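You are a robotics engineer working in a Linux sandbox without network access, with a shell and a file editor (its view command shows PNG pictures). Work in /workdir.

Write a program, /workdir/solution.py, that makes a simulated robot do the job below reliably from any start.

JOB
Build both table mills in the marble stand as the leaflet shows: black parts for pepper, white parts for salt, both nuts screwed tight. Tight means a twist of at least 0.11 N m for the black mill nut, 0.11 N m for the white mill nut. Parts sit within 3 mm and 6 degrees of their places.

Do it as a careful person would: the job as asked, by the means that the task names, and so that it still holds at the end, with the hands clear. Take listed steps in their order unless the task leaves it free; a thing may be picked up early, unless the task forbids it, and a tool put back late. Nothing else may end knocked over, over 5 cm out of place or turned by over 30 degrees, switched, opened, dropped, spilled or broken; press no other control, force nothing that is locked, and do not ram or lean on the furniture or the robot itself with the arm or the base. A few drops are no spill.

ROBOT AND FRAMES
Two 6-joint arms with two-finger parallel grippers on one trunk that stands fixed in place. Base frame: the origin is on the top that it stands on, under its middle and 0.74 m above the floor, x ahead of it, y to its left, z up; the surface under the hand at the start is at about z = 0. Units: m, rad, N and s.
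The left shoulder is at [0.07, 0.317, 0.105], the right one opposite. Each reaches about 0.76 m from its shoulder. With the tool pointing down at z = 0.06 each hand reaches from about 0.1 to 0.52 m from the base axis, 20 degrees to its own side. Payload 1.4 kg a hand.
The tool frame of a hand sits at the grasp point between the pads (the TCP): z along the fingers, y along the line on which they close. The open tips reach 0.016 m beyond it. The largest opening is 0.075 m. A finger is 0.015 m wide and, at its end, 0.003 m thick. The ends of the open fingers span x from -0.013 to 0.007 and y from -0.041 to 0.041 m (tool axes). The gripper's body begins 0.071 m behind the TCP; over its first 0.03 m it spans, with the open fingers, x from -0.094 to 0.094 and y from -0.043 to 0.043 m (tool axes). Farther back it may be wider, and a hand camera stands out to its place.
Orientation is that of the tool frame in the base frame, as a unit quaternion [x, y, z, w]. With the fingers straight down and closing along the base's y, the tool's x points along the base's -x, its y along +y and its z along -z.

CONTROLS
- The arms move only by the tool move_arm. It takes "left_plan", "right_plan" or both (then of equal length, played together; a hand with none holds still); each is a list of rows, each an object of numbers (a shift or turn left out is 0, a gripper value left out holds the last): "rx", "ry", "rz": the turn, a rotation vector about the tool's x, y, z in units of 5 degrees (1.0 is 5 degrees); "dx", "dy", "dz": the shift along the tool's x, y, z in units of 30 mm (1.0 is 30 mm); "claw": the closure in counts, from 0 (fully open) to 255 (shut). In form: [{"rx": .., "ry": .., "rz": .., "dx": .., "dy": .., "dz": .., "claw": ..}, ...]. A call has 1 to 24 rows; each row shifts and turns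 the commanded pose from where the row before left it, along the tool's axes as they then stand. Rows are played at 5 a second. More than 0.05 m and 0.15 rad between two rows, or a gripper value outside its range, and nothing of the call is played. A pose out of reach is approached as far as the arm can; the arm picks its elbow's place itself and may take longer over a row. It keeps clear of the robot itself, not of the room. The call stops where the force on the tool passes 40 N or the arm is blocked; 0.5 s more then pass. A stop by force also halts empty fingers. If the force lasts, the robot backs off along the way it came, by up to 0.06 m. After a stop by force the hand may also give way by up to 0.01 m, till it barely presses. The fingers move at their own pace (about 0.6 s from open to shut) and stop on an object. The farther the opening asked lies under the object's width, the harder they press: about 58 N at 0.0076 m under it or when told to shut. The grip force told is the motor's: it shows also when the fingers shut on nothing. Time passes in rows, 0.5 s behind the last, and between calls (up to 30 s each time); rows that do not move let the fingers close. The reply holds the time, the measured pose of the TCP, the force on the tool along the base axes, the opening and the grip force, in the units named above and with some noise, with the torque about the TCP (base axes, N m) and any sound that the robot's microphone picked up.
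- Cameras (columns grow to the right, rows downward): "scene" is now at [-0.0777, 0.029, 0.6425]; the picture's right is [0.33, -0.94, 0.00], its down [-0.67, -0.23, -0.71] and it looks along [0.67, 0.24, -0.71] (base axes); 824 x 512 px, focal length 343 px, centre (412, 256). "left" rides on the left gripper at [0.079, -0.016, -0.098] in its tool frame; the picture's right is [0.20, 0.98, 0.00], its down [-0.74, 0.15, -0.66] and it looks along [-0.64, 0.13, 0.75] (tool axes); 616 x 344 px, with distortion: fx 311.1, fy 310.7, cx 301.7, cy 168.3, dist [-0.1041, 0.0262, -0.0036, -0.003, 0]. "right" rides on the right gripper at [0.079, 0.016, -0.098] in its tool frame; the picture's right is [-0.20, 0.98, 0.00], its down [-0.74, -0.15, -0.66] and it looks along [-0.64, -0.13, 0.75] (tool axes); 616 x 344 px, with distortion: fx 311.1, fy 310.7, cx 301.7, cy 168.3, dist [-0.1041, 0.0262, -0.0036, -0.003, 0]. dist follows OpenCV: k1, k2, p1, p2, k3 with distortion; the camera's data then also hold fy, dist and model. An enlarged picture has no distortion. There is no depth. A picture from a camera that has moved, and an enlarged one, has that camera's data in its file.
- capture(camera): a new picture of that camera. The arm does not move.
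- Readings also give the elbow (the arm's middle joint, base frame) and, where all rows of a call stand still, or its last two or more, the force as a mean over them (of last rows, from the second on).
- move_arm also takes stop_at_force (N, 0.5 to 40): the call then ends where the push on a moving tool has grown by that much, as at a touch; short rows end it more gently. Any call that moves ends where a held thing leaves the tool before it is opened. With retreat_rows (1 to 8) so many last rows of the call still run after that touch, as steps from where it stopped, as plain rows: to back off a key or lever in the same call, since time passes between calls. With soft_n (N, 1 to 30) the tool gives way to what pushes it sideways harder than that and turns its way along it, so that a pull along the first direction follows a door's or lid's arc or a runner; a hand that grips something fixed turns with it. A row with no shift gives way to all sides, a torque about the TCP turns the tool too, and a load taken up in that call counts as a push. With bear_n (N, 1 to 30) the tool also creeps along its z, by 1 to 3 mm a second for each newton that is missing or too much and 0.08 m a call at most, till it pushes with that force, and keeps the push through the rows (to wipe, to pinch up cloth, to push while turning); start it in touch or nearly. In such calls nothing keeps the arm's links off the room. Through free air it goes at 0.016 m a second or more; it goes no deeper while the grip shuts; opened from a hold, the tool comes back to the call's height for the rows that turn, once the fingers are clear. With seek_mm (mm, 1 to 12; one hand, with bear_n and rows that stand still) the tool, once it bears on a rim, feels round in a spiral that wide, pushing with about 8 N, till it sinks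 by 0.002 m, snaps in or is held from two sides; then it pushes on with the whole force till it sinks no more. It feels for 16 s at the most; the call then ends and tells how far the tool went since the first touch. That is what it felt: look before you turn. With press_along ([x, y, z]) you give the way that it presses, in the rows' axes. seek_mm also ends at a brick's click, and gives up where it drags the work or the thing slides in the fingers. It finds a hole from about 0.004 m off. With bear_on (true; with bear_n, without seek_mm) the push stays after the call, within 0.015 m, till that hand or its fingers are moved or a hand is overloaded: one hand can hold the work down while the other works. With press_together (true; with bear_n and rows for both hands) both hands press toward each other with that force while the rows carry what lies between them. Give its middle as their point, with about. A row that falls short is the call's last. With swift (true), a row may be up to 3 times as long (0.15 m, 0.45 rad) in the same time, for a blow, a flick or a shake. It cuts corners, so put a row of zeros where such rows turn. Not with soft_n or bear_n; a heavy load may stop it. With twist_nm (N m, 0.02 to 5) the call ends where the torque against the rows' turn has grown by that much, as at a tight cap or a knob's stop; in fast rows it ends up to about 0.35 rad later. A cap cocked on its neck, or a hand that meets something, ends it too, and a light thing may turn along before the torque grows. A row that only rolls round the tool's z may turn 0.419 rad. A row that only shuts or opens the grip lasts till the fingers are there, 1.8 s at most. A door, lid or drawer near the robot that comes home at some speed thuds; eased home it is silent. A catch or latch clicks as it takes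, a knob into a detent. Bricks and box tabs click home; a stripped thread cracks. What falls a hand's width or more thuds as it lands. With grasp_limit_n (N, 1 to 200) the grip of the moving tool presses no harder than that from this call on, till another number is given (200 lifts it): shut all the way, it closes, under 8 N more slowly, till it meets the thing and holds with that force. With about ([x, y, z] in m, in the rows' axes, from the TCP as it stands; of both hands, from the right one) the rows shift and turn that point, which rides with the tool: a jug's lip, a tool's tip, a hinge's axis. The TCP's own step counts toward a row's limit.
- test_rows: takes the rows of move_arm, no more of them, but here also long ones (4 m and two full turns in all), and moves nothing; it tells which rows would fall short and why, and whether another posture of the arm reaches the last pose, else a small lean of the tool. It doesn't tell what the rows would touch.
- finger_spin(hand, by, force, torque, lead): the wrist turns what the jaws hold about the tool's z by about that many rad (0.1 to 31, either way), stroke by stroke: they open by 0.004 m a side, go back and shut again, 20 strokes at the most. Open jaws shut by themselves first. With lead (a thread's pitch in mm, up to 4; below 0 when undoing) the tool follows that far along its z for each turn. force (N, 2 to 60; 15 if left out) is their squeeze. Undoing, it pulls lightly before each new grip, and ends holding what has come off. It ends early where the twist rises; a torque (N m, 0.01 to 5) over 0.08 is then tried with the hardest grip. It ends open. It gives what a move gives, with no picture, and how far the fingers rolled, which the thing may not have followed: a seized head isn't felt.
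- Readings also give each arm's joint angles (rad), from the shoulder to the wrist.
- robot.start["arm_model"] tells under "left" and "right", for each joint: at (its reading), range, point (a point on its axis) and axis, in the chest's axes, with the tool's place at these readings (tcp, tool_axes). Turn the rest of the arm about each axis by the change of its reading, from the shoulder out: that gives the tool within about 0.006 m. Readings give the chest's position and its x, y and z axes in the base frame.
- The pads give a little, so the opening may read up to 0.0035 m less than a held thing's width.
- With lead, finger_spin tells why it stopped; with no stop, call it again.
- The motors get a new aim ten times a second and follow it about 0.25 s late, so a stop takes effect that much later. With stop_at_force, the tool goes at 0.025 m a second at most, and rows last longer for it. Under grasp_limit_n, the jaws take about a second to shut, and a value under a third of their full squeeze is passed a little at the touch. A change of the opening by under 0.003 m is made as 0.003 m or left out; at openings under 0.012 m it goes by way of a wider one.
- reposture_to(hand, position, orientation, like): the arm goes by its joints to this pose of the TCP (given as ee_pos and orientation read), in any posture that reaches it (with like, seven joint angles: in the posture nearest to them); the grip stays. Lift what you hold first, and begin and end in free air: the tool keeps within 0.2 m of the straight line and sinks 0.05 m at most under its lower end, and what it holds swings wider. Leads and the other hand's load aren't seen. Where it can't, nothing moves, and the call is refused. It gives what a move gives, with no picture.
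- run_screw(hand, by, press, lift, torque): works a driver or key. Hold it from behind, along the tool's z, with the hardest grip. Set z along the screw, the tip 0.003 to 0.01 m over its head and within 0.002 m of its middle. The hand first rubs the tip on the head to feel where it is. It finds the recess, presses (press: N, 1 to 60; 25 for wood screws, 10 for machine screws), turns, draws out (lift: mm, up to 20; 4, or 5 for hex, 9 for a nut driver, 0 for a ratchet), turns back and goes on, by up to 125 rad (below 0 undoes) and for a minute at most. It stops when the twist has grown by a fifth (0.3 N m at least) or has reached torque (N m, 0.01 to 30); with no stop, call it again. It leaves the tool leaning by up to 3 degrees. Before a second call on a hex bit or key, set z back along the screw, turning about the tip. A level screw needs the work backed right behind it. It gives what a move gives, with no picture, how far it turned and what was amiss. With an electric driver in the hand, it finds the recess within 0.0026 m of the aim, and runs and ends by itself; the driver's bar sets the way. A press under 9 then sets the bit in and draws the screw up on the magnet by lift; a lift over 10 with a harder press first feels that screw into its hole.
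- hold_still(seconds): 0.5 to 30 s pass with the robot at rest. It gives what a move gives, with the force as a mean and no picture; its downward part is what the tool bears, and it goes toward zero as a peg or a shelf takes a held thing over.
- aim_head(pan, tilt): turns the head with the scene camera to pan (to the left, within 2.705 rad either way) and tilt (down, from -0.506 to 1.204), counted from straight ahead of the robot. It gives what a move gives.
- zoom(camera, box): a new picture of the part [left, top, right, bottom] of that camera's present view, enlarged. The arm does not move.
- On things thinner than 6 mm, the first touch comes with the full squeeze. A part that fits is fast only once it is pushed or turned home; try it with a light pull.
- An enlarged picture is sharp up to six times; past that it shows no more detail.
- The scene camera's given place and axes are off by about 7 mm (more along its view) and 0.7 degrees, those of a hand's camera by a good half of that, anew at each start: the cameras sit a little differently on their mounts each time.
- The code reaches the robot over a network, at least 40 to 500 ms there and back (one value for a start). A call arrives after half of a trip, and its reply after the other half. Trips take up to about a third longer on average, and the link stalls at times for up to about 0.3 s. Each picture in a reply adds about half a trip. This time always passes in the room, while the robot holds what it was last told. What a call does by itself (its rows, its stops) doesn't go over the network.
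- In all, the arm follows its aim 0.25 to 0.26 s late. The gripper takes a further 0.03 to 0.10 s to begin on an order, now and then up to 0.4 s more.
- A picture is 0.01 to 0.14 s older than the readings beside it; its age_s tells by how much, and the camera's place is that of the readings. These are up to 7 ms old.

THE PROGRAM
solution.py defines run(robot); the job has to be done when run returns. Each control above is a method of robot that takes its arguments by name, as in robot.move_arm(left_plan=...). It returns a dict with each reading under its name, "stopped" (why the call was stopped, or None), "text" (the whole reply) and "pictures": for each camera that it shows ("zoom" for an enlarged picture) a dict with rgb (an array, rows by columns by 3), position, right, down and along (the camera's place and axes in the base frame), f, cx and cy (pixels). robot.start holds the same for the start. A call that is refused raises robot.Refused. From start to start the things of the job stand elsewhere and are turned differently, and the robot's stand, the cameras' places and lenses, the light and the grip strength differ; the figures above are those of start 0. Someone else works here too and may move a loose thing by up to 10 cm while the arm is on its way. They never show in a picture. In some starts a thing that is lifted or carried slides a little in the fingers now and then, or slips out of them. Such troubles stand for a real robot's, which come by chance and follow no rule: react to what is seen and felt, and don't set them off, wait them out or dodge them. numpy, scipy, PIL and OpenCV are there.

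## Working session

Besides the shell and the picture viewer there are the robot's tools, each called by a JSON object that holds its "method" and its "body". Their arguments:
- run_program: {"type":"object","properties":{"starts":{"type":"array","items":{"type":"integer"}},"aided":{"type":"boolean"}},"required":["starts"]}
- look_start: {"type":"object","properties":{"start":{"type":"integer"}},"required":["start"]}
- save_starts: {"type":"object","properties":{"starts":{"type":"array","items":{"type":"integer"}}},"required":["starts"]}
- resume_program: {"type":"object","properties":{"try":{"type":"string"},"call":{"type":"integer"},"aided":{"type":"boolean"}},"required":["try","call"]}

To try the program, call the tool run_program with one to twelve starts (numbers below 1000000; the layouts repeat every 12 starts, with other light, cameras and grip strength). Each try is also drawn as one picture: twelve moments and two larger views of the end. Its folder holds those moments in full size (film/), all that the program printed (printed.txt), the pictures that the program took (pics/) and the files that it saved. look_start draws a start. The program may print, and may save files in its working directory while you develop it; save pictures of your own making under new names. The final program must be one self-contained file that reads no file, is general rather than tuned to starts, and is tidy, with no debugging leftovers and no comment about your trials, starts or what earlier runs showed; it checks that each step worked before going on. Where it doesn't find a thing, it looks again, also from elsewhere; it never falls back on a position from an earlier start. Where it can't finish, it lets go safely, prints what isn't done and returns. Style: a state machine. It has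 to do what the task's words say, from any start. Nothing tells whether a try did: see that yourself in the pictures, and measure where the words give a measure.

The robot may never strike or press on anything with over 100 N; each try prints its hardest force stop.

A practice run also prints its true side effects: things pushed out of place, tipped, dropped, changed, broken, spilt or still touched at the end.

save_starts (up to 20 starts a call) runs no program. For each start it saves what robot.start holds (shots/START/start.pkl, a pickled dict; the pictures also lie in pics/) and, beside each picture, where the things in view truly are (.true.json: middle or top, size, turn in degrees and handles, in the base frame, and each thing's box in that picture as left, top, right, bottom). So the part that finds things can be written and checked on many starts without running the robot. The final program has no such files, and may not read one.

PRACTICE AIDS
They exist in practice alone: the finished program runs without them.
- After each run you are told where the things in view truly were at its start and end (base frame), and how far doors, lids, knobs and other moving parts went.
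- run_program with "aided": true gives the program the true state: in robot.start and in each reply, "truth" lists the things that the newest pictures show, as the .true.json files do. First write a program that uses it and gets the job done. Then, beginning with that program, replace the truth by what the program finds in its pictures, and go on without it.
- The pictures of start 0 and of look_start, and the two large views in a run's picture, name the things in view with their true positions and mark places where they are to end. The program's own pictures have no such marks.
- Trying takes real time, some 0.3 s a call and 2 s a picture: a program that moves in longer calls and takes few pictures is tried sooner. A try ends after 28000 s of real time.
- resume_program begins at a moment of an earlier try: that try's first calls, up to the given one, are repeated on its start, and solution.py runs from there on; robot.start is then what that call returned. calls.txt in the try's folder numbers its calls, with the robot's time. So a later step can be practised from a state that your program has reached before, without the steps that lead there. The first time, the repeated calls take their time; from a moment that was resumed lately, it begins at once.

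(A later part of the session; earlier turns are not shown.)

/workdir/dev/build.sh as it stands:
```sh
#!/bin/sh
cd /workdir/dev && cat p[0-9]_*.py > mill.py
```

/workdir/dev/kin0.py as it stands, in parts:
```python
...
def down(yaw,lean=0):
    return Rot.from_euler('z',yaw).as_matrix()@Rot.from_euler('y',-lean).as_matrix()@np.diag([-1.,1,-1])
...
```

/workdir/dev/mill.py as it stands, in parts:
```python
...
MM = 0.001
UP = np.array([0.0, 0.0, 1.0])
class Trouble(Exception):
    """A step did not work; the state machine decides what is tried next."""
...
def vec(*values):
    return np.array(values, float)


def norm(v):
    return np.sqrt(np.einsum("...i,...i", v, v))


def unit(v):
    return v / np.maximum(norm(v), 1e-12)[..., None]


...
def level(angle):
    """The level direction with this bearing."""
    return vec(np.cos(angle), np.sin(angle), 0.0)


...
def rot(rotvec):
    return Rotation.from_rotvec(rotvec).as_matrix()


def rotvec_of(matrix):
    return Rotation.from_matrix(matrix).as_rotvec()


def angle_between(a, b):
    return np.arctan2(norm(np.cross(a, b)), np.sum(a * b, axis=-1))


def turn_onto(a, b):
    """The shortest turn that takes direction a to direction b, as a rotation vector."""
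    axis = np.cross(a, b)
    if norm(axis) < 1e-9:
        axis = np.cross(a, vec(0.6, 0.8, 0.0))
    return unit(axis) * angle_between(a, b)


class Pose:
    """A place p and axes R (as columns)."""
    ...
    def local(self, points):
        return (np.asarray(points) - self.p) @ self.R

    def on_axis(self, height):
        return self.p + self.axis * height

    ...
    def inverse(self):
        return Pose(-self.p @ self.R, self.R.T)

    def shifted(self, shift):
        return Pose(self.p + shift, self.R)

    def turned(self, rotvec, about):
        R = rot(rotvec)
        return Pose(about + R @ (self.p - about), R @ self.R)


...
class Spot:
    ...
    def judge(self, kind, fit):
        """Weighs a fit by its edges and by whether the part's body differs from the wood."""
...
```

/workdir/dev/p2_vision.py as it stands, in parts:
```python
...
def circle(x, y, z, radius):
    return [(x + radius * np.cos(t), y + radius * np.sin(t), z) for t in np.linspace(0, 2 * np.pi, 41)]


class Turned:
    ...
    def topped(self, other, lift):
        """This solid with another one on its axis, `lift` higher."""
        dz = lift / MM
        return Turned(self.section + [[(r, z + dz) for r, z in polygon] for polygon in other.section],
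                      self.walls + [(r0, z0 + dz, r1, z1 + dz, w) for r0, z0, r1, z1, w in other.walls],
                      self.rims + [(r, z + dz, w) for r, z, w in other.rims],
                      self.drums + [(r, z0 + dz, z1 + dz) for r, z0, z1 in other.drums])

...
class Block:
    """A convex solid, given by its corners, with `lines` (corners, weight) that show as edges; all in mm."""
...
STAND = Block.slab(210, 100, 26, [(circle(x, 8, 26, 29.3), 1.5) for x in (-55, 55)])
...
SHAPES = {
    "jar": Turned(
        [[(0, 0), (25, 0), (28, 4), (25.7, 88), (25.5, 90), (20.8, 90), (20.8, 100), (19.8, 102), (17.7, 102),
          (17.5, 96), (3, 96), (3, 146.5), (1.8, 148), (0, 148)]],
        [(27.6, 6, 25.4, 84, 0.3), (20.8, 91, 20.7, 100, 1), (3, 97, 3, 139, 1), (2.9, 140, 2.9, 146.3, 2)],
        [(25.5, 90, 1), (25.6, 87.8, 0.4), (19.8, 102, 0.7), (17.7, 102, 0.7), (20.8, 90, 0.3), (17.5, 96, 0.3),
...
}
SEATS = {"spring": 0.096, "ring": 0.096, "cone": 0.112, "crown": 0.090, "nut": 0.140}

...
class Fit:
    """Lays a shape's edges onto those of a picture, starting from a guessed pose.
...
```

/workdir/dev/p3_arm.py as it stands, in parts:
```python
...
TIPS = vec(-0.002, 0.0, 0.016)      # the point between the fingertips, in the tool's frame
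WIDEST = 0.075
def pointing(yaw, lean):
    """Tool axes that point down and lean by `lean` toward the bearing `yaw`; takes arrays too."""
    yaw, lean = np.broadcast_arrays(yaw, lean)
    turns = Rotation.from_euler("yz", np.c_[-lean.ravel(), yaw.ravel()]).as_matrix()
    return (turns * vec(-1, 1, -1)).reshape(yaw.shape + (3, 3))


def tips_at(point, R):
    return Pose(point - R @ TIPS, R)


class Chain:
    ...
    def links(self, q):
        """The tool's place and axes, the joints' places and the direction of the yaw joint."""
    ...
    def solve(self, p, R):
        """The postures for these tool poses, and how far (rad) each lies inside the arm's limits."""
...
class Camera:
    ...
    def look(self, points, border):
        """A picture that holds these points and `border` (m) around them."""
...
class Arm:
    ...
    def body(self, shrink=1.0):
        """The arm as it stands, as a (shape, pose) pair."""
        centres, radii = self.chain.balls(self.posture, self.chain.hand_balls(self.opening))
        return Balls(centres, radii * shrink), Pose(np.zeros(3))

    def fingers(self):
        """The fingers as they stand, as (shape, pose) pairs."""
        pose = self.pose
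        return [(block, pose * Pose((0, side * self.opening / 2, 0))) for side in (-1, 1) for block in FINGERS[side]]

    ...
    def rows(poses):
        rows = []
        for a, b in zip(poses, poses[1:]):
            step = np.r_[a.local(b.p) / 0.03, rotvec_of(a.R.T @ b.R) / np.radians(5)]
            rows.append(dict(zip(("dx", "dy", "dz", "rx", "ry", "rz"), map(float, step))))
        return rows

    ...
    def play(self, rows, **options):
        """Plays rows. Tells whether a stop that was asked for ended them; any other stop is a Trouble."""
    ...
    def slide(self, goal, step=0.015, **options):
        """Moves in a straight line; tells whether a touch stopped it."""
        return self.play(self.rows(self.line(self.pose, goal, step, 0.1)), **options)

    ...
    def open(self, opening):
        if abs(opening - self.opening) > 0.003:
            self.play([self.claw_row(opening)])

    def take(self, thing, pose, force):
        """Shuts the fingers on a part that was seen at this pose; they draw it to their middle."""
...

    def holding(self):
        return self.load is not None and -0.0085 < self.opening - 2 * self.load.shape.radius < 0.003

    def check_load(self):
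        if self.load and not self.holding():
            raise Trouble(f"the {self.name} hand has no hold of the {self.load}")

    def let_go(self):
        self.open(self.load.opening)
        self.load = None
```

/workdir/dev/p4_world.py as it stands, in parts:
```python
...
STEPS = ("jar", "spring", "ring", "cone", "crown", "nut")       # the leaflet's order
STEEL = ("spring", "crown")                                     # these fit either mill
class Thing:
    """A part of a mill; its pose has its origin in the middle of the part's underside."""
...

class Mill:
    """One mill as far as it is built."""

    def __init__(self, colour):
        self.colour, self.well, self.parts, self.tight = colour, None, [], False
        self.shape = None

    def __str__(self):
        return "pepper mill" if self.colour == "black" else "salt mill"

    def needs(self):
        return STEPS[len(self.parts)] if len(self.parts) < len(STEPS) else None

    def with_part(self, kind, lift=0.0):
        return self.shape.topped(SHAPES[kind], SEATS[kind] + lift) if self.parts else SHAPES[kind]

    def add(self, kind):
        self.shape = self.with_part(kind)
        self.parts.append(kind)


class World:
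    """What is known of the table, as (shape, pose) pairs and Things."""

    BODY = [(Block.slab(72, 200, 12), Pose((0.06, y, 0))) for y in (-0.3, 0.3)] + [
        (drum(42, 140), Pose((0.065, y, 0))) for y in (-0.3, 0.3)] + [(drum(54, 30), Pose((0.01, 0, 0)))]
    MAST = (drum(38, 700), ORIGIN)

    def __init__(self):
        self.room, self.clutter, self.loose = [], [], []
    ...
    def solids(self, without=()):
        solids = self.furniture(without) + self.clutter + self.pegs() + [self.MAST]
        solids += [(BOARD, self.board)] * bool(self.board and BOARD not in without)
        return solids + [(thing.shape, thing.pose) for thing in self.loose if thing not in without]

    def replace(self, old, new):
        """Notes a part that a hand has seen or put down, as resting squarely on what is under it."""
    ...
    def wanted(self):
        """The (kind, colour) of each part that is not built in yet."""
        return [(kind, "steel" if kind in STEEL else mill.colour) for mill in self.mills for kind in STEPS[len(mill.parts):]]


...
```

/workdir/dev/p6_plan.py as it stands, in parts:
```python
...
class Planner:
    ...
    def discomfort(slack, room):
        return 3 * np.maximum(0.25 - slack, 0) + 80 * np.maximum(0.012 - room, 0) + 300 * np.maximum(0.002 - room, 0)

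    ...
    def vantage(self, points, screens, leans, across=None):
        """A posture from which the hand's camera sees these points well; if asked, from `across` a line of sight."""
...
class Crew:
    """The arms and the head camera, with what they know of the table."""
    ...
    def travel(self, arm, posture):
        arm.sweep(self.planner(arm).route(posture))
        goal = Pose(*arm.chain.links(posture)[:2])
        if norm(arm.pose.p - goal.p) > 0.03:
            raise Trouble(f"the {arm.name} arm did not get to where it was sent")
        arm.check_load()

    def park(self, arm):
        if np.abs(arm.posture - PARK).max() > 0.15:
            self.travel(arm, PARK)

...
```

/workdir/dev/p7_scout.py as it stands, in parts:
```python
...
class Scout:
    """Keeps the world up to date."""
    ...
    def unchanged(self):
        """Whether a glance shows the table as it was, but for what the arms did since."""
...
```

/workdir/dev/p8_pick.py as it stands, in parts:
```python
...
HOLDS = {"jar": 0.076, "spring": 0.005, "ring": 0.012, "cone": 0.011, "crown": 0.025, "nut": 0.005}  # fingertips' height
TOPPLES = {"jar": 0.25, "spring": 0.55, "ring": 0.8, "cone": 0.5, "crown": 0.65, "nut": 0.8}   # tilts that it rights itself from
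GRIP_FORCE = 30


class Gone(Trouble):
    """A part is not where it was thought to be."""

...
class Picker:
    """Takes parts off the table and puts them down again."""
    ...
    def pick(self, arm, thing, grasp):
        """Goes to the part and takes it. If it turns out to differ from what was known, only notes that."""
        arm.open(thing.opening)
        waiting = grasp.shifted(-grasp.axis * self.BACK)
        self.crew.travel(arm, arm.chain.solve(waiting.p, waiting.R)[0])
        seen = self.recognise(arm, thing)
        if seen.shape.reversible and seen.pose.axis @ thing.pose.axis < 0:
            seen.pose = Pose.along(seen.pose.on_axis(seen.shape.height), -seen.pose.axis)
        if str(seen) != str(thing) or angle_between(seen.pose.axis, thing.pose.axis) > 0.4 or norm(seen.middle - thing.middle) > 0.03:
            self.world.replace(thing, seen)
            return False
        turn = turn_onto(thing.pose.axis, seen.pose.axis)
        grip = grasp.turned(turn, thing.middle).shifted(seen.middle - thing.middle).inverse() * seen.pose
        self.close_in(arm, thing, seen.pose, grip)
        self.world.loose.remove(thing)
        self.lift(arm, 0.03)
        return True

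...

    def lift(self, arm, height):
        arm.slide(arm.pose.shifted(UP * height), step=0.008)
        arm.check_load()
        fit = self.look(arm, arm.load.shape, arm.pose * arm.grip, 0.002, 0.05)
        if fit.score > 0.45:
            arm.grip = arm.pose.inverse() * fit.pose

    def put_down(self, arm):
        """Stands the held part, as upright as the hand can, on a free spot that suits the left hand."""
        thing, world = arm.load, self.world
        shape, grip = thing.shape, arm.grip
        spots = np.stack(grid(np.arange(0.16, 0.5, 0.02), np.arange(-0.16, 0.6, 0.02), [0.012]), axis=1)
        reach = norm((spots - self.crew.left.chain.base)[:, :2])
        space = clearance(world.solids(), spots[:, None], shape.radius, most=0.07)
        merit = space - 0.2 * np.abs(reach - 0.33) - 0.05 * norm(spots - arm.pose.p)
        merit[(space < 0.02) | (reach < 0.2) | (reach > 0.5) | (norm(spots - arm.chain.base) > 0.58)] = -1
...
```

```bash
cd /workdir/dev; python - <<'E'
s=open('p8_pick.py').read()
s=s.replace('''GRIP_FORCE = 30
''','''GRIP_FORCE = 30
# Heights of a part's underside over the well's floor: where it may catch on its way in, and where it is let go.
GATES = {"jar": [0.014], "spring": [0.148], "ring": [0.148, 0.102], "cone": [0.148], "crown": [0.148, 0.104], "nut": [0.148]}
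RELEASES = {"jar": 0.0, "spring": 0.104, "ring": 0.096, "cone": 0.116, "crown": 0.090, "nut": 0.146}
''')
open('p8_pick.py','w').write(s)
s=open('p2_vision.py').read()
s=s.replace('SEATS = {"spring"','SEATS = {"jar": 0.0, "spring"')
open('p2_vision.py','w').write(s)
s=open('p4_world.py').read()
a=s.index('class Mill'); b=s.index('class World')
s=s[:a]+'''class Mill:
    """One mill as far as it is built."""

    def __init__(self, colour):
        self.colour, self.well, self.tight = colour, None, False
        self.parts, self.shapes = [], []        # with each part, the shape of all up to it

    def __str__(self):
        return "pepper mill" if self.colour == "black" else "salt mill"

    @property
    def shape(self):
        return self.shapes[-1]

    def add(self, kind):
        self.shapes.append(self.shape.topped(SHAPES[kind], SEATS[kind]) if self.parts else SHAPES[kind])
        self.parts.append(kind)

    def needs(self):
        """The (kind, colour) of the parts that are still to come, in their order."""
        return [(kind, "steel" if kind in STEEL else self.colour) for kind in STEPS[len(self.parts):]]


'''+s[b:]
s=s.replace('return [(kind, "steel" if kind in STEEL else mill.colour) for mill in self.mills for kind in STEPS[len(mill.parts):]]','return [part for mill in self.mills for part in mill.needs()]')
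open('p4_world.py','w').write(s)
E
cat > p9_fit.py <<'E'

# ---------------------------------------------------------------------------------- fitting parts in

class Gauge:
    """Tells where a part is in its mill's frame. Each camera measures well across its line of sight."""

    def __init__(self, crew, mill, kind):
        self.crew, self.arm, self.mill, self.kind, self.part = crew, crew.left, mill, kind, SHAPES[kind]
        self.key = 0.044 if kind == "crown" else 0.0        # the height on the part that has to meet its mate
        self.cameras, self.seen = [self.arm.camera], {}
        self.frame = Pose(mill.well)                        # the mill, in the left arm's readings
        self.neighbours = [(other.shape, Pose(other.well - mill.well)) for other in crew.world.mills if other.parts and other is not mill]
        if kind == "jar":
            place = crew.world.stand.shifted(-mill.well)
            self.base = Block(place.point(STAND.corners) / MM, [(place.point(line) / MM, weight) for line, weight in STAND.lines])
            self.span, self.marks = (-0.02, 0.02), np.array(circle(0, 0, 0.01, 0.045))
        else:
            self.base = mill.shapes[STEPS.index(kind) - 1]
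            self.span, self.marks = (0.02, 0.16), np.array(circle(0, 0, 0.07, 0.028) + circle(0, 0, 0.15, 0.02))

    def expected(self):
        return self.frame.inverse() * self.arm.pose * self.arm.grip

    def screens(self, camera, place):
        """What may hide mill or part from this camera, which sees the mill at `place`."""
        hand = self.arm.fingers() + [self.arm.body(0.7)] * (camera is self.crew.head)
        if camera is not self.arm.camera:
            hand = [(shape, place * self.frame.inverse() * pose) for shape, pose in hand]
        return hand + [(shape, place * pose) for shape, pose in self.neighbours]

    def find_mill(self, camera, expected):
        """A picture of mill and part, and the fit of the mill in it."""
        own, fit = camera is self.arm.camera, None
        place = self.frame if own else self.seen.get(camera.name, Pose(self.mill.well))
        for spread, tilt in [(0.014, 0.06)] * (camera.name not in self.seen) + [(0.003, 0.015)]:
            part = self.arm.pose * self.arm.grip if own and self.arm.load else place * expected()
            view = camera.look(np.vstack([place.point(self.marks), part.point(self.part.corners)]), 2 * spread)
            screens = self.screens(camera, place) + [(self.part, part)]
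            fit = Fit(view, self.base, place, spread, tilt, screens=screens, span=self.span).run()
            place = fit.pose
        if fit.score < 0.42:
            self.seen.pop(camera.name, None)
            return None
        self.seen[camera.name] = place
        if own:
            self.frame = place
        return fit

    def find_part(self, camera, view, place, guess, unsure):
        screens = self.screens(camera, place) + [(self.base, place)]
        fit = Fit(view, self.part, guess, 0.008 if unsure else 0.002, 0.12 if unsure else 0.03, screens=screens).run()
        if fit.score < 0.6 and not unsure:
            wider = self.find_part(camera, view, place, guess, True)
            fit = wider if wider and wider.score > fit.score + 0.1 else fit
        return fit if fit.score > 0.42 else None

    def read(self, resting=None):
        """The part's pose: of the held part, or of one that should be `resting` at this height."""
        arm, sights = self.arm, []
        expected = self.expected if resting is None else lambda: Pose(UP * resting)
        for camera in self.cameras:
            own = camera is arm.camera
            if own and self.kind == "jar" and resting is None:
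                arm.review_grip()
                continue
            base = self.find_mill(camera, expected)
            guess = base and (arm.pose * arm.grip if own and resting is None else base.pose * expected())
            part = base and self.find_part(camera, base.view, base.pose, guess, self.kind == "jar" and not sights)
            if part:
                sights.append((base.pose.inverse() * part.pose, base.pose.local(base.view.eye), min(base.score, part.score)))
                if own and resting is None:
                    arm.grip = arm.pose.inverse() * part.pose
            self.log(camera, base, part)
        if not sights:
            raise Gone(f"the {self.kind} is not seen at the {self.mill}")
        pose = self.fuse(sights, expected(), 0.004 if resting is None else 0.0005 if self.kind == "nut" else 0.0015)
        if resting is None:
            held = arm.pose * arm.grip
            self.frame = Pose.along(held.p, self.frame.R @ (expected().axis + UP - pose.axis))
            self.frame = self.frame.shifted(held.on_axis(self.key) - self.frame.point(pose.on_axis(self.key)))
        return pose

    def log(self, *a):
        pass

    def fuse(self, sights, prior, play):
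        """Joins the cameras' poses, each weighed by what it can tell, with a prior that has `play` sideways."""
        weights = [np.diag(1 / vec(play, play, 0.006) ** 2)], [np.eye(3) / 0.06 ** 2]
        values = [prior.on_axis(self.key)], [prior.axis]
        for pose, eye, score in sights:
            distance, way = norm(pose.p - eye), unit(pose.on_axis(self.key) - eye)
            along, sideways = np.outer(way, way), np.outer(*[unit(np.cross(way, UP))] * 2)
            weights[0].append(score ** 2 * ((np.eye(3) - along) / (0.00015 + 0.0005 * distance) ** 2 + along / (0.015 * distance) ** 2))
            weights[1].append(score ** 2 * (sideways / 0.01 ** 2 + (np.eye(3) - sideways) / 0.04 ** 2))
            values[0].append(pose.on_axis(self.key))
            values[1].append(pose.axis)
        point, axis = (np.linalg.solve(sum(W), sum(w @ v for w, v in zip(W, V))) for W, V in zip(weights, values))
        return Pose.along(point - unit(axis) * self.key, unit(axis))

    def tool_for(self, height, nudge=(0.0, 0.0)):
        """The tool's pose that brings the held part squarely to this height."""
        held = self.arm.pose * self.arm.grip
        turn, key = turn_onto(held.axis, self.frame.axis), held.on_axis(self.key)
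        turn *= np.clip(1 - 0.012 / (norm(turn) + 1e-9), 0, 1)
        return self.arm.pose.turned(turn, key).shifted(self.frame.point(vec(*nudge, height + self.key)) - key)


class Fitter:
    """Fits the part in the left hand into its mill, and screws nuts down."""

    HOVER = 0.025
    SWING = 1.6         # of one stroke at a nut
    NUDGES = MM * np.array([(0, 0), (0, 0), (1.2, 0), (-1.2, 0), (0, 1.2), (0, -1.2), (0, 0)])

    def __init__(self, crew):
        self.crew, self.world, self.arm = crew, crew.world, crew.left

    def berth(self, mill, kind, grip):
        """A posture that holds a part, gripped like this, over its mill; None if there is none."""
        if grip.axis[2] > -0.7:
            return None
        spins = TURNS + self.crew.chance.uniform(0, 0.17)
        hover = GATES[kind][0] + self.HOVER
        stations = [(hover, 0.0), (GATES[kind][0], 0.0), (RELEASES[kind] + 0.003, 0.0)]
        stations += [(SEATS[kind], -self.SWING * share) for share in (0.33, 0.67, 1.0)] * (kind == "nut")
        upright = Pose.along(np.zeros(3), grip.axis).R.T
        R = np.array([[rot(UP * (spin + swing)) @ upright for _, swing in stations] for spin in spins])
        p = mill.well + np.array([UP * height for height, _ in stations]) - R @ grip.p
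        planner = self.crew.planner(self.arm, 2 * SHAPES[kind].radius + 0.02, without=(mill, STAND))
        q, slack, room = planner.judge(p, R)
        cost = planner.discomfort(slack, room) + 0.5 * np.abs(q[:, 0, 5] + q[:, -1, 5])
        return q[np.argmin(cost), 0] if room[np.argmin(cost)] > 0 else None

    def watch_from_side(self, gauge):
        """Brings the right hand's camera to where it sees the fit across the left camera's line of sight."""
        crew, well, kind = self.crew, gauge.mill.well, gauge.kind
        heights = (0.015, 0.03, 0.09) if kind == "jar" else (0.1, 0.125, 0.148, 0.155 + SHAPES[kind].height / 2)
        points = np.array([well + UP * height + level(way) * 0.02 for height, way in zip(heights, (0, 3, 0, 3))])
        screens = self.world.solids(without=(gauge.mill, STAND)) + [self.arm.body(0.5)]
        across = self.arm.pose.R @ self.arm.camera.sight
        leans = (0.4, 0.55, 0.7) if kind == "jar" else (0.6, 0.75, 0.9)
        posture = crew.planner(crew.right, WIDEST).vantage(points, screens, leans, unit(across * vec(1, 1, 0)))[1]
        if posture is not None:
            crew.right.open(WIDEST)
            crew.travel(crew.right, posture)
            gauge.cameras.append(crew.right.camera)
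        if posture is None or kind == "jar":
            gauge.cameras.append(crew.head)

    def align(self, gauge, gate, nudge, tolerance):
        """Brings the part in line just over a gate, sinking a little with each correction."""
        for clear in (0.011, 0.008, 0.006, 0.005, 0.004, 0.004, 0.004):
            self.arm.slide(gauge.tool_for(gate + clear, nudge), step=0.006, stop_at_force=15)
            self.arm.check_load()
            place = gauge.read()
            miss = norm(place.on_axis(gauge.key)[:2] - nudge)
            if miss < tolerance and angle_between(place.axis, UP) < 0.035 and place.p[2] < gate + 0.009:
                return
        if miss > 3 * tolerance:
            raise Trouble(f"the {gauge.kind} does not come in line with the {gauge.mill}")

    def lower(self, gauge, height, nudge):
        """Lowers the part until it touches or is at this height; tells how high it is then."""
        self.arm.slide(gauge.tool_for(height, nudge), step=0.003, stop_at_force=12)
        self.arm.check_load()
        return gauge.read().p[2]

    def insert(self, gauge):
        kind = gauge.kind
        for gate, after in zip(GATES[kind], GATES[kind][1:] + [None]):
            target = after + 0.014 if after else RELEASES[kind] - 0.001
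            for nudge in self.NUDGES:
                self.align(gauge, gate, nudge, 0.003 if after else 0.0009 if kind in ("jar", "spring") else 0.0006)
                height = self.lower(gauge, target, nudge)
                if height < gate - 0.003 or kind == "nut":
                    break
                self.arm.slide(self.arm.pose.shifted(UP * 0.008), step=0.004)
            else:
                raise Trouble(f"the {kind} keeps catching on the {gauge.mill}")
        for nudge in self.NUDGES[1:]:
            if height < RELEASES[kind] + 0.003:
                return
            height = self.lower(gauge, target, nudge)
        raise Trouble(f"the {kind} does not go down into the {gauge.mill}")

    def fit_in(self, mill, posture):
        arm, kind = self.arm, self.arm.load.kind
        self.crew.travel(arm, posture)
        gauge = Gauge(self.crew, mill, kind)
        self.watch_from_side(gauge)
        gauge.read()
        self.insert(gauge)
        if kind == "nut":
            self.start_thread(gauge)
        arm.let_go()
        arm.slide(arm.pose.shifted(-arm.pose.axis * (0.0 if kind == "nut" else 0.05)), step=0.008)
        self.check_seat(gauge)
        mill.add(kind)

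    def check_seat(self, gauge):
        kind = gauge.kind
        seat = GATES[kind][0] if kind == "nut" else SEATS[kind]
        if kind == "jar":
            gauge.cameras.remove(self.arm.camera)
        place = gauge.read(resting=seat)
        if abs(place.p[2] - seat) > 0.003 or norm(place.p[:2]) > 0.003 or angle_between(place.axis, UP) > 0.1:
            raise Trouble(f"the {kind} does not sit right in the {gauge.mill}")

    def swing(self, frame, angle, step, pause=0, **options):
        """Turns the hand about the mill's axis; tells whether the twist stopped it."""
        start = self.arm.pose
        turns = np.linspace(0, angle, int(abs(angle) / step) + 2)
        poses = [start] * pause + [start.turned(frame.axis * turn, frame.p) for turn in turns]
        return self.arm.play(self.arm.rows(poses), press_along=[float(v) for v in -frame.axis @ start.R] if options else None, **options)

    def start_thread(self, gauge):
        """Turns the nut onto its thread, and tries it with a light pull."""
        self.swing(gauge.frame, -self.SWING, 0.1, pause=3, bear_n=5, twist_nm=0.25)
        self.arm.check_load()
        self.arm.slide(self.arm.pose.shifted(UP * 0.005), step=0.002, stop_at_force=10)
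        height = gauge.read().p[2]
        if height > GATES["nut"][0] + 0.0015:
            raise Trouble(f"the nut did not take the thread of the {gauge.mill}")
        self.arm.slide(self.arm.pose.shifted(-UP * 0.005), step=0.002, stop_at_force=8)

    def screw(self, mill):
        """Screws the nut down stroke by stroke. Near its seat the hand presses, so that the jar holds against the twist."""
        arm, nut = self.arm, Thing("nut", mill.colour, Pose(mill.well))
        grip = tips_at(UP * HOLDS["nut"], pointing(0.0, 0.35)).inverse()
        for lean in (0.35, 0.45, 0.55, 0.65):
            grip = tips_at(UP * HOLDS["nut"], pointing(0.0, lean)).inverse()
            if (posture := self.berth(mill, "nut", grip)) is not None:
                break
        else:
            raise Trouble(f"the left hand cannot turn the nut of the {mill}")
        arm.open(nut.opening)
        self.crew.travel(arm, posture)
        gauge = Gauge(self.crew, mill, "nut")
        height, stops, R = GATES["nut"][0] - 0.002, 0, None
        for _ in range(50):
            for _ in range(4):
                height = gauge.read(resting=height).p[2]
                R = rot(turn_onto(UP, gauge.frame.axis)) @ arm.chain.links(posture)[1] if R is None else R
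                goal = tips_at(gauge.frame.on_axis(height + HOLDS["nut"]), R)
                if norm(goal.p - arm.pose.p) < 0.0015:
                    break
                arm.slide(goal, step=0.005, stop_at_force=12)
            if stops == 2:
                break
            firm = height < SEATS["nut"] + 0.0008
            arm.take(nut, gauge.frame * Pose(UP * height), GRIP_FORCE + 10 * firm)
            if firm:
                stopped = self.swing(gauge.frame, -0.8, 0.045, pause=5, bear_n=11, twist_nm=0.28)
            else:
                stopped = self.swing(gauge.frame, -self.SWING, 0.12, pause=2, bear_n=3, twist_nm=0.3)
            stops = stops + 1 if stopped and firm else 0
            self.report(height, firm, stopped)
            arm.let_go()
            back = rotvec_of(R @ arm.pose.R.T) @ gauge.frame.axis
            start, count = arm.pose, int(abs(back) / 0.13) + 2
            rest = goal.p - start.turned(gauge.frame.axis * back, gauge.frame.p).p
            arm.play(arm.rows([start.turned(gauge.frame.axis * back * t, gauge.frame.p).shifted(rest * t) for t in np.linspace(0, 1, count)]))
        else:
            raise Trouble(f"the nut of the {mill} does not get tight")
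        arm.slide(arm.pose.shifted(0.04 * UP - 0.02 * arm.pose.axis), step=0.01)
        mill.tight = True

    def report(self, *a):
        pass
E
cat > p9_job.py <<'E'

# ---------------------------------------------------------------------------------- the job

class Job:
    """The state machine: each state is a method that does its work and returns the next state."""

    MOST_TROUBLES = 10      # on one step

    def __init__(self, robot):
        self.crew = Crew(robot)
        self.world = self.crew.world
        self.scout, self.picker, self.fitter = Scout(self.crew), Picker(self.crew), Fitter(self.crew)
        self.mill = self.arm = self.thing = self.grasp = None       # what is being worked on
        self.troubles = 0

    def run(self):
        state = self.wake
        while state:
            try:
                state = state()
            except Trouble as trouble:
                print(f"{state.__name__}: {trouble}")
                self.troubles += 1
                state = self.recover if self.troubles <= self.MOST_TROUBLES else self.give_up

    def wake(self):
        self.crew.wake()
        return self.survey

    def survey(self):
        for arm in self.crew.arms:
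            if not arm.load:
                self.crew.park(arm)
        self.scout.survey()
        return self.deliver if self.arm and self.arm.load else self.choose

    def choose(self):
        """Takes the leaflet's steps in their order, each for both mills."""
        for arm in self.crew.arms:
            self.crew.park(arm)
        if not self.scout.unchanged():
            return self.survey
        loose_nuts = [mill for mill in self.world.mills if not mill.needs() and not mill.tight]
        if loose_nuts:
            self.mill = loose_nuts[0]
            return self.screw
        if not self.world.wanted():
            return self.inspect
        most = max(len(mill.needs()) for mill in self.world.mills)
        for self.mill in (mill for mill in self.world.mills if len(mill.needs()) == most):
            things = [thing for thing in self.world.loose if (thing.kind, thing.colour) == self.mill.needs()[0]]
            if things:
                self.arm, self.thing, self.grasp = self.picker.choose(things, self.mill)
                return self.pick
        return self.search

    def search(self):
        if not len(self.scout.blind):
            self.scout.mistaken.clear()
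            raise Trouble("a {1} {0} is nowhere to be seen".format(*self.mill.needs()[0]))
        self.scout.search()
        return self.choose

    def pick(self):
        try:
            return self.deliver if self.picker.pick(self.arm, self.thing, self.grasp) else self.choose
        except Gone:
            self.world.loose.remove(self.thing)
            self.scout.mistaken.append(self.thing)
            raise

    def deliver(self):
        """Fits the part in; or, if this hand cannot do so as it holds it, stands it up for the left hand."""
        arm, thing = self.arm, self.arm.load
        berth = self.fitter.berth(self.mill, thing.kind, arm.grip) if arm is self.crew.left and thing.tries < 2 else None
        if berth is None:
            self.picker.put_down(arm)
            return self.survey
        thing.tries += 1
        self.fitter.fit_in(self.mill, berth)
        print(f"the {thing} is in the {self.mill}")
        self.troubles = 0
        self.crew.park(self.crew.right)
        return self.screw if thing.kind == "nut" else self.choose

    def screw(self):
        self.fitter.screw(self.mill)
        print(f"the nut of the {self.mill} is tight")
        self.troubles = 0
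        return self.choose

    def inspect(self):
        for mill in self.world.mills:
            view = self.crew.head.look(mill.well + mill.shape.corners, 0.02)
            fit = Fit(view, mill.shape, Pose(mill.well), 0.005, 0.05, screens=[(STAND, self.world.stand)]).run()
            if fit.score < 0.4 or angle_between(fit.pose.axis, UP) > 0.1:
                print(f"not done: the {mill} does not seem to stand straight in its well")
        print("both mills are built")

    def recover(self):
        """Frees the hands from where they are, and looks again."""
        for arm in self.crew.arms:
            if arm.load and not (arm.holding() and (arm.load.kind, arm.load.colour) in self.mill.needs()):
                arm.let_go()
            tips = arm.pose.point(TIPS)
            over = [mill for mill in self.world.mills if mill.well is not None and norm((tips - mill.well)[:2]) < 0.03]
            if arm.load and over:
                rise = over[0].well[2] + GATES[arm.load.kind][0] + Fitter.HOVER - (arm.pose * arm.grip).p[2]
                arm.slide(arm.pose.shifted(UP * max(rise, 0.0)), step=0.006)
            elif not arm.load and (over or tips[2] < 0.1):
                arm.slide(arm.pose.shifted(-arm.pose.axis * 0.05), step=0.008)
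        return self.survey

    def give_up(self):
        for arm in self.crew.arms:
            for step in (self.picker.put_down, self.crew.park)[arm.load is None:]:
                try:
                    step(arm)
                except Trouble as trouble:
                    print(trouble)
        for mill in self.world.mills:
            if not mill.tight:
                lacking = ", ".join(kind for kind, _ in mill.needs())
                print(f"not done: the {mill} lacks its {lacking}" if lacking else f"not done: the nut of the {mill} is not tight")


def run(robot):
    Job(robot).run()
E
python - <<'E'
s=open('p3_arm.py').read()
s=s.replace('''    def holding(self):''','''    def review_grip(self):
        """Looks how the part lies in the fingers now."""
        shape, guess = self.load.shape, self.pose * self.grip
        view = self.camera.look(guess.point(shape.corners), 0.008)
        near, wide = (Fit(view, shape, guess, spread, tilt, screens=self.fingers()) for spread, tilt in ((0.002, 0.04), (0.007, 0.2)))
        fit = wide if near.run().score < 0.6 and wide.run().score > near.score + 0.1 else near
        if fit.score > 0.42:
            self.grip = self.pose.inverse() * fit.pose

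    def holding(self):''')
open('p3_arm.py','w').write(s)
s=open('p8_pick.py').read()
a=s.index('    def lift(self'); b=s.index('    def put_down')
s=s[:a]+s[b:]
s=s.replace('''        self.lift(arm, 0.03)
''','''        arm.slide(arm.pose.shifted(UP * 0.03), step=0.008)
        arm.check_load()
        arm.review_grip()
''')
open('p8_pick.py','w').write(s)
E
sh build.sh; python -c "import mill"; python -m pyflakes mill.py 2>/dev/null | head; wc -l mill.py; python - <<'E'
import pickle,glob
r=pickle.load(open(glob.glob('/workdir/runs/013_start12*/rec010.pkl')[0],'rb')); print(r['truth'][0])
E
```

```text
2034 mill.py
{'name': 'marble mill stand', 'centre': [0.369, 0.289, 0.013], 'size': [0.21, 0.1, 0.026], 'yaw': -86.0, 'tilt': 0, 'foot_top_z': [0.0, 0.026]}
```

```bash
cd /workdir; ls dev; wc -l dev/p*.py; cat solution.py; cat dev/rec.py
```

```text
__pycache__
build.sh
emu.py
exp_aided1.py
geo.py
gr.py
kin0.py
lay.py
lib0.py
mill.py
mont.py
ov.py
p1_base.py
p2_vision.py
p3_arm.py
p4_world.py
p5_survey.py
p6_plan.py
p7_scout.py
p8_pick.py
p9_fit.py
p9_job.py
rec.py
show.py
t1.py
t2.py
t3.py
t4.py
t5.py
t6.py
t7.py
t8.py
t9.py
vt.py
   111 dev/p1_base.py
   436 dev/p2_vision.py
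   294 dev/p3_arm.py
   138 dev/p4_world.py
   273 dev/p5_survey.py
   146 dev/p6_plan.py
    69 dev/p7_scout.py
   170 dev/p8_pick.py
   269 dev/p9_fit.py
   128 dev/p9_job.py
  2034 total
import sys; sys.path.insert(0,'/workdir/dev')
from mill import *
import rec
def run(robot):
    link=Link(robot); arms=[Arm(link,'left',1),Arm(link,'right',-1)]; head=HeadCamera(link,'scene')
    for a in arms:
        rec.TAG[0]='fingers start'; a.camera.look(a.pose.point(vec(0,0,-.005)),.045)
        t=a.pose.point(TIPS); yaw=a.posture[0]
        a.slide(tips_at(t+UP*.03,pointing(yaw,.15)))
        a.slide(tips_at(at_height(t,.22)-.02*level(yaw),pointing(yaw,.55)))
        rec.TAG[0]='fingers up'; a.camera.look(a.pose.point(vec(0,0,-.005)),.045)
        a.open(.03); a.camera.look(a.pose.point(vec(0,0,-.005)),.03); a.open(.075)
        a.sweep([a.posture,vec(0,-.5,1.1,.97,0,0)])
        print(a.name,a.posture,link.readings[a.name+'_joint angles'])
        rec.TAG[0]='fingers park'; a.camera.look(a.pose.point(vec(0,0,-.005)),.045)
    rec.TAG[0]='whole'; head.aim(.15,1.0)
    W,H=head.whole.size
    for k in (3,6):
        rec.TAG[0]=f'tile{k}'
        for j in range(k):
            for i in range(k):
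                head.enlarge(vec((i+.5)*W/k,(j+.5)*H/k),k)
    rec.TAG[0]='around'
    for pan,tilt in((1.3,.2),(2.6,.2),(-2.6,.2),(0,-.2)): head.aim(pan,tilt)
"""dev recorder: dumps each picture with truth, logs calls."""
import pickle, numpy as np, mill, time
np.set_printoptions(precision=4,suppress=True,linewidth=170)
N=[0]; TAG=['']; TRUTH={}; LAST=[None]; SAVE=[True]
_call=mill.Link.call
def call(self,control,**a):
    r=_call(self,control,**a)
    if control in('zoom','capture'):
        P=r['pictures']['zoom' if control=='zoom' else a['camera']]
        LAST[0]=r.get('truth')
        if SAVE[0]:
            pickle.dump(dict(cam=a['camera'],box=a.get('box'),tag=TAG[0],pic=P,truth=r.get('truth'),
              state={k:v for k,v in self.readings.items() if k not in('pictures','truth','text','arm_model')}),open(f'rec{N[0]:03d}.pkl','wb'))
        N[0]+=1
    elif 'reach' in r.get('text','') or 'meet' in r.get('text',''):
        print('   !',[l for l in r['text'].split('\n') if 'reach' in l or 'meet' in l])
    return r
mill.Link.call=call
```

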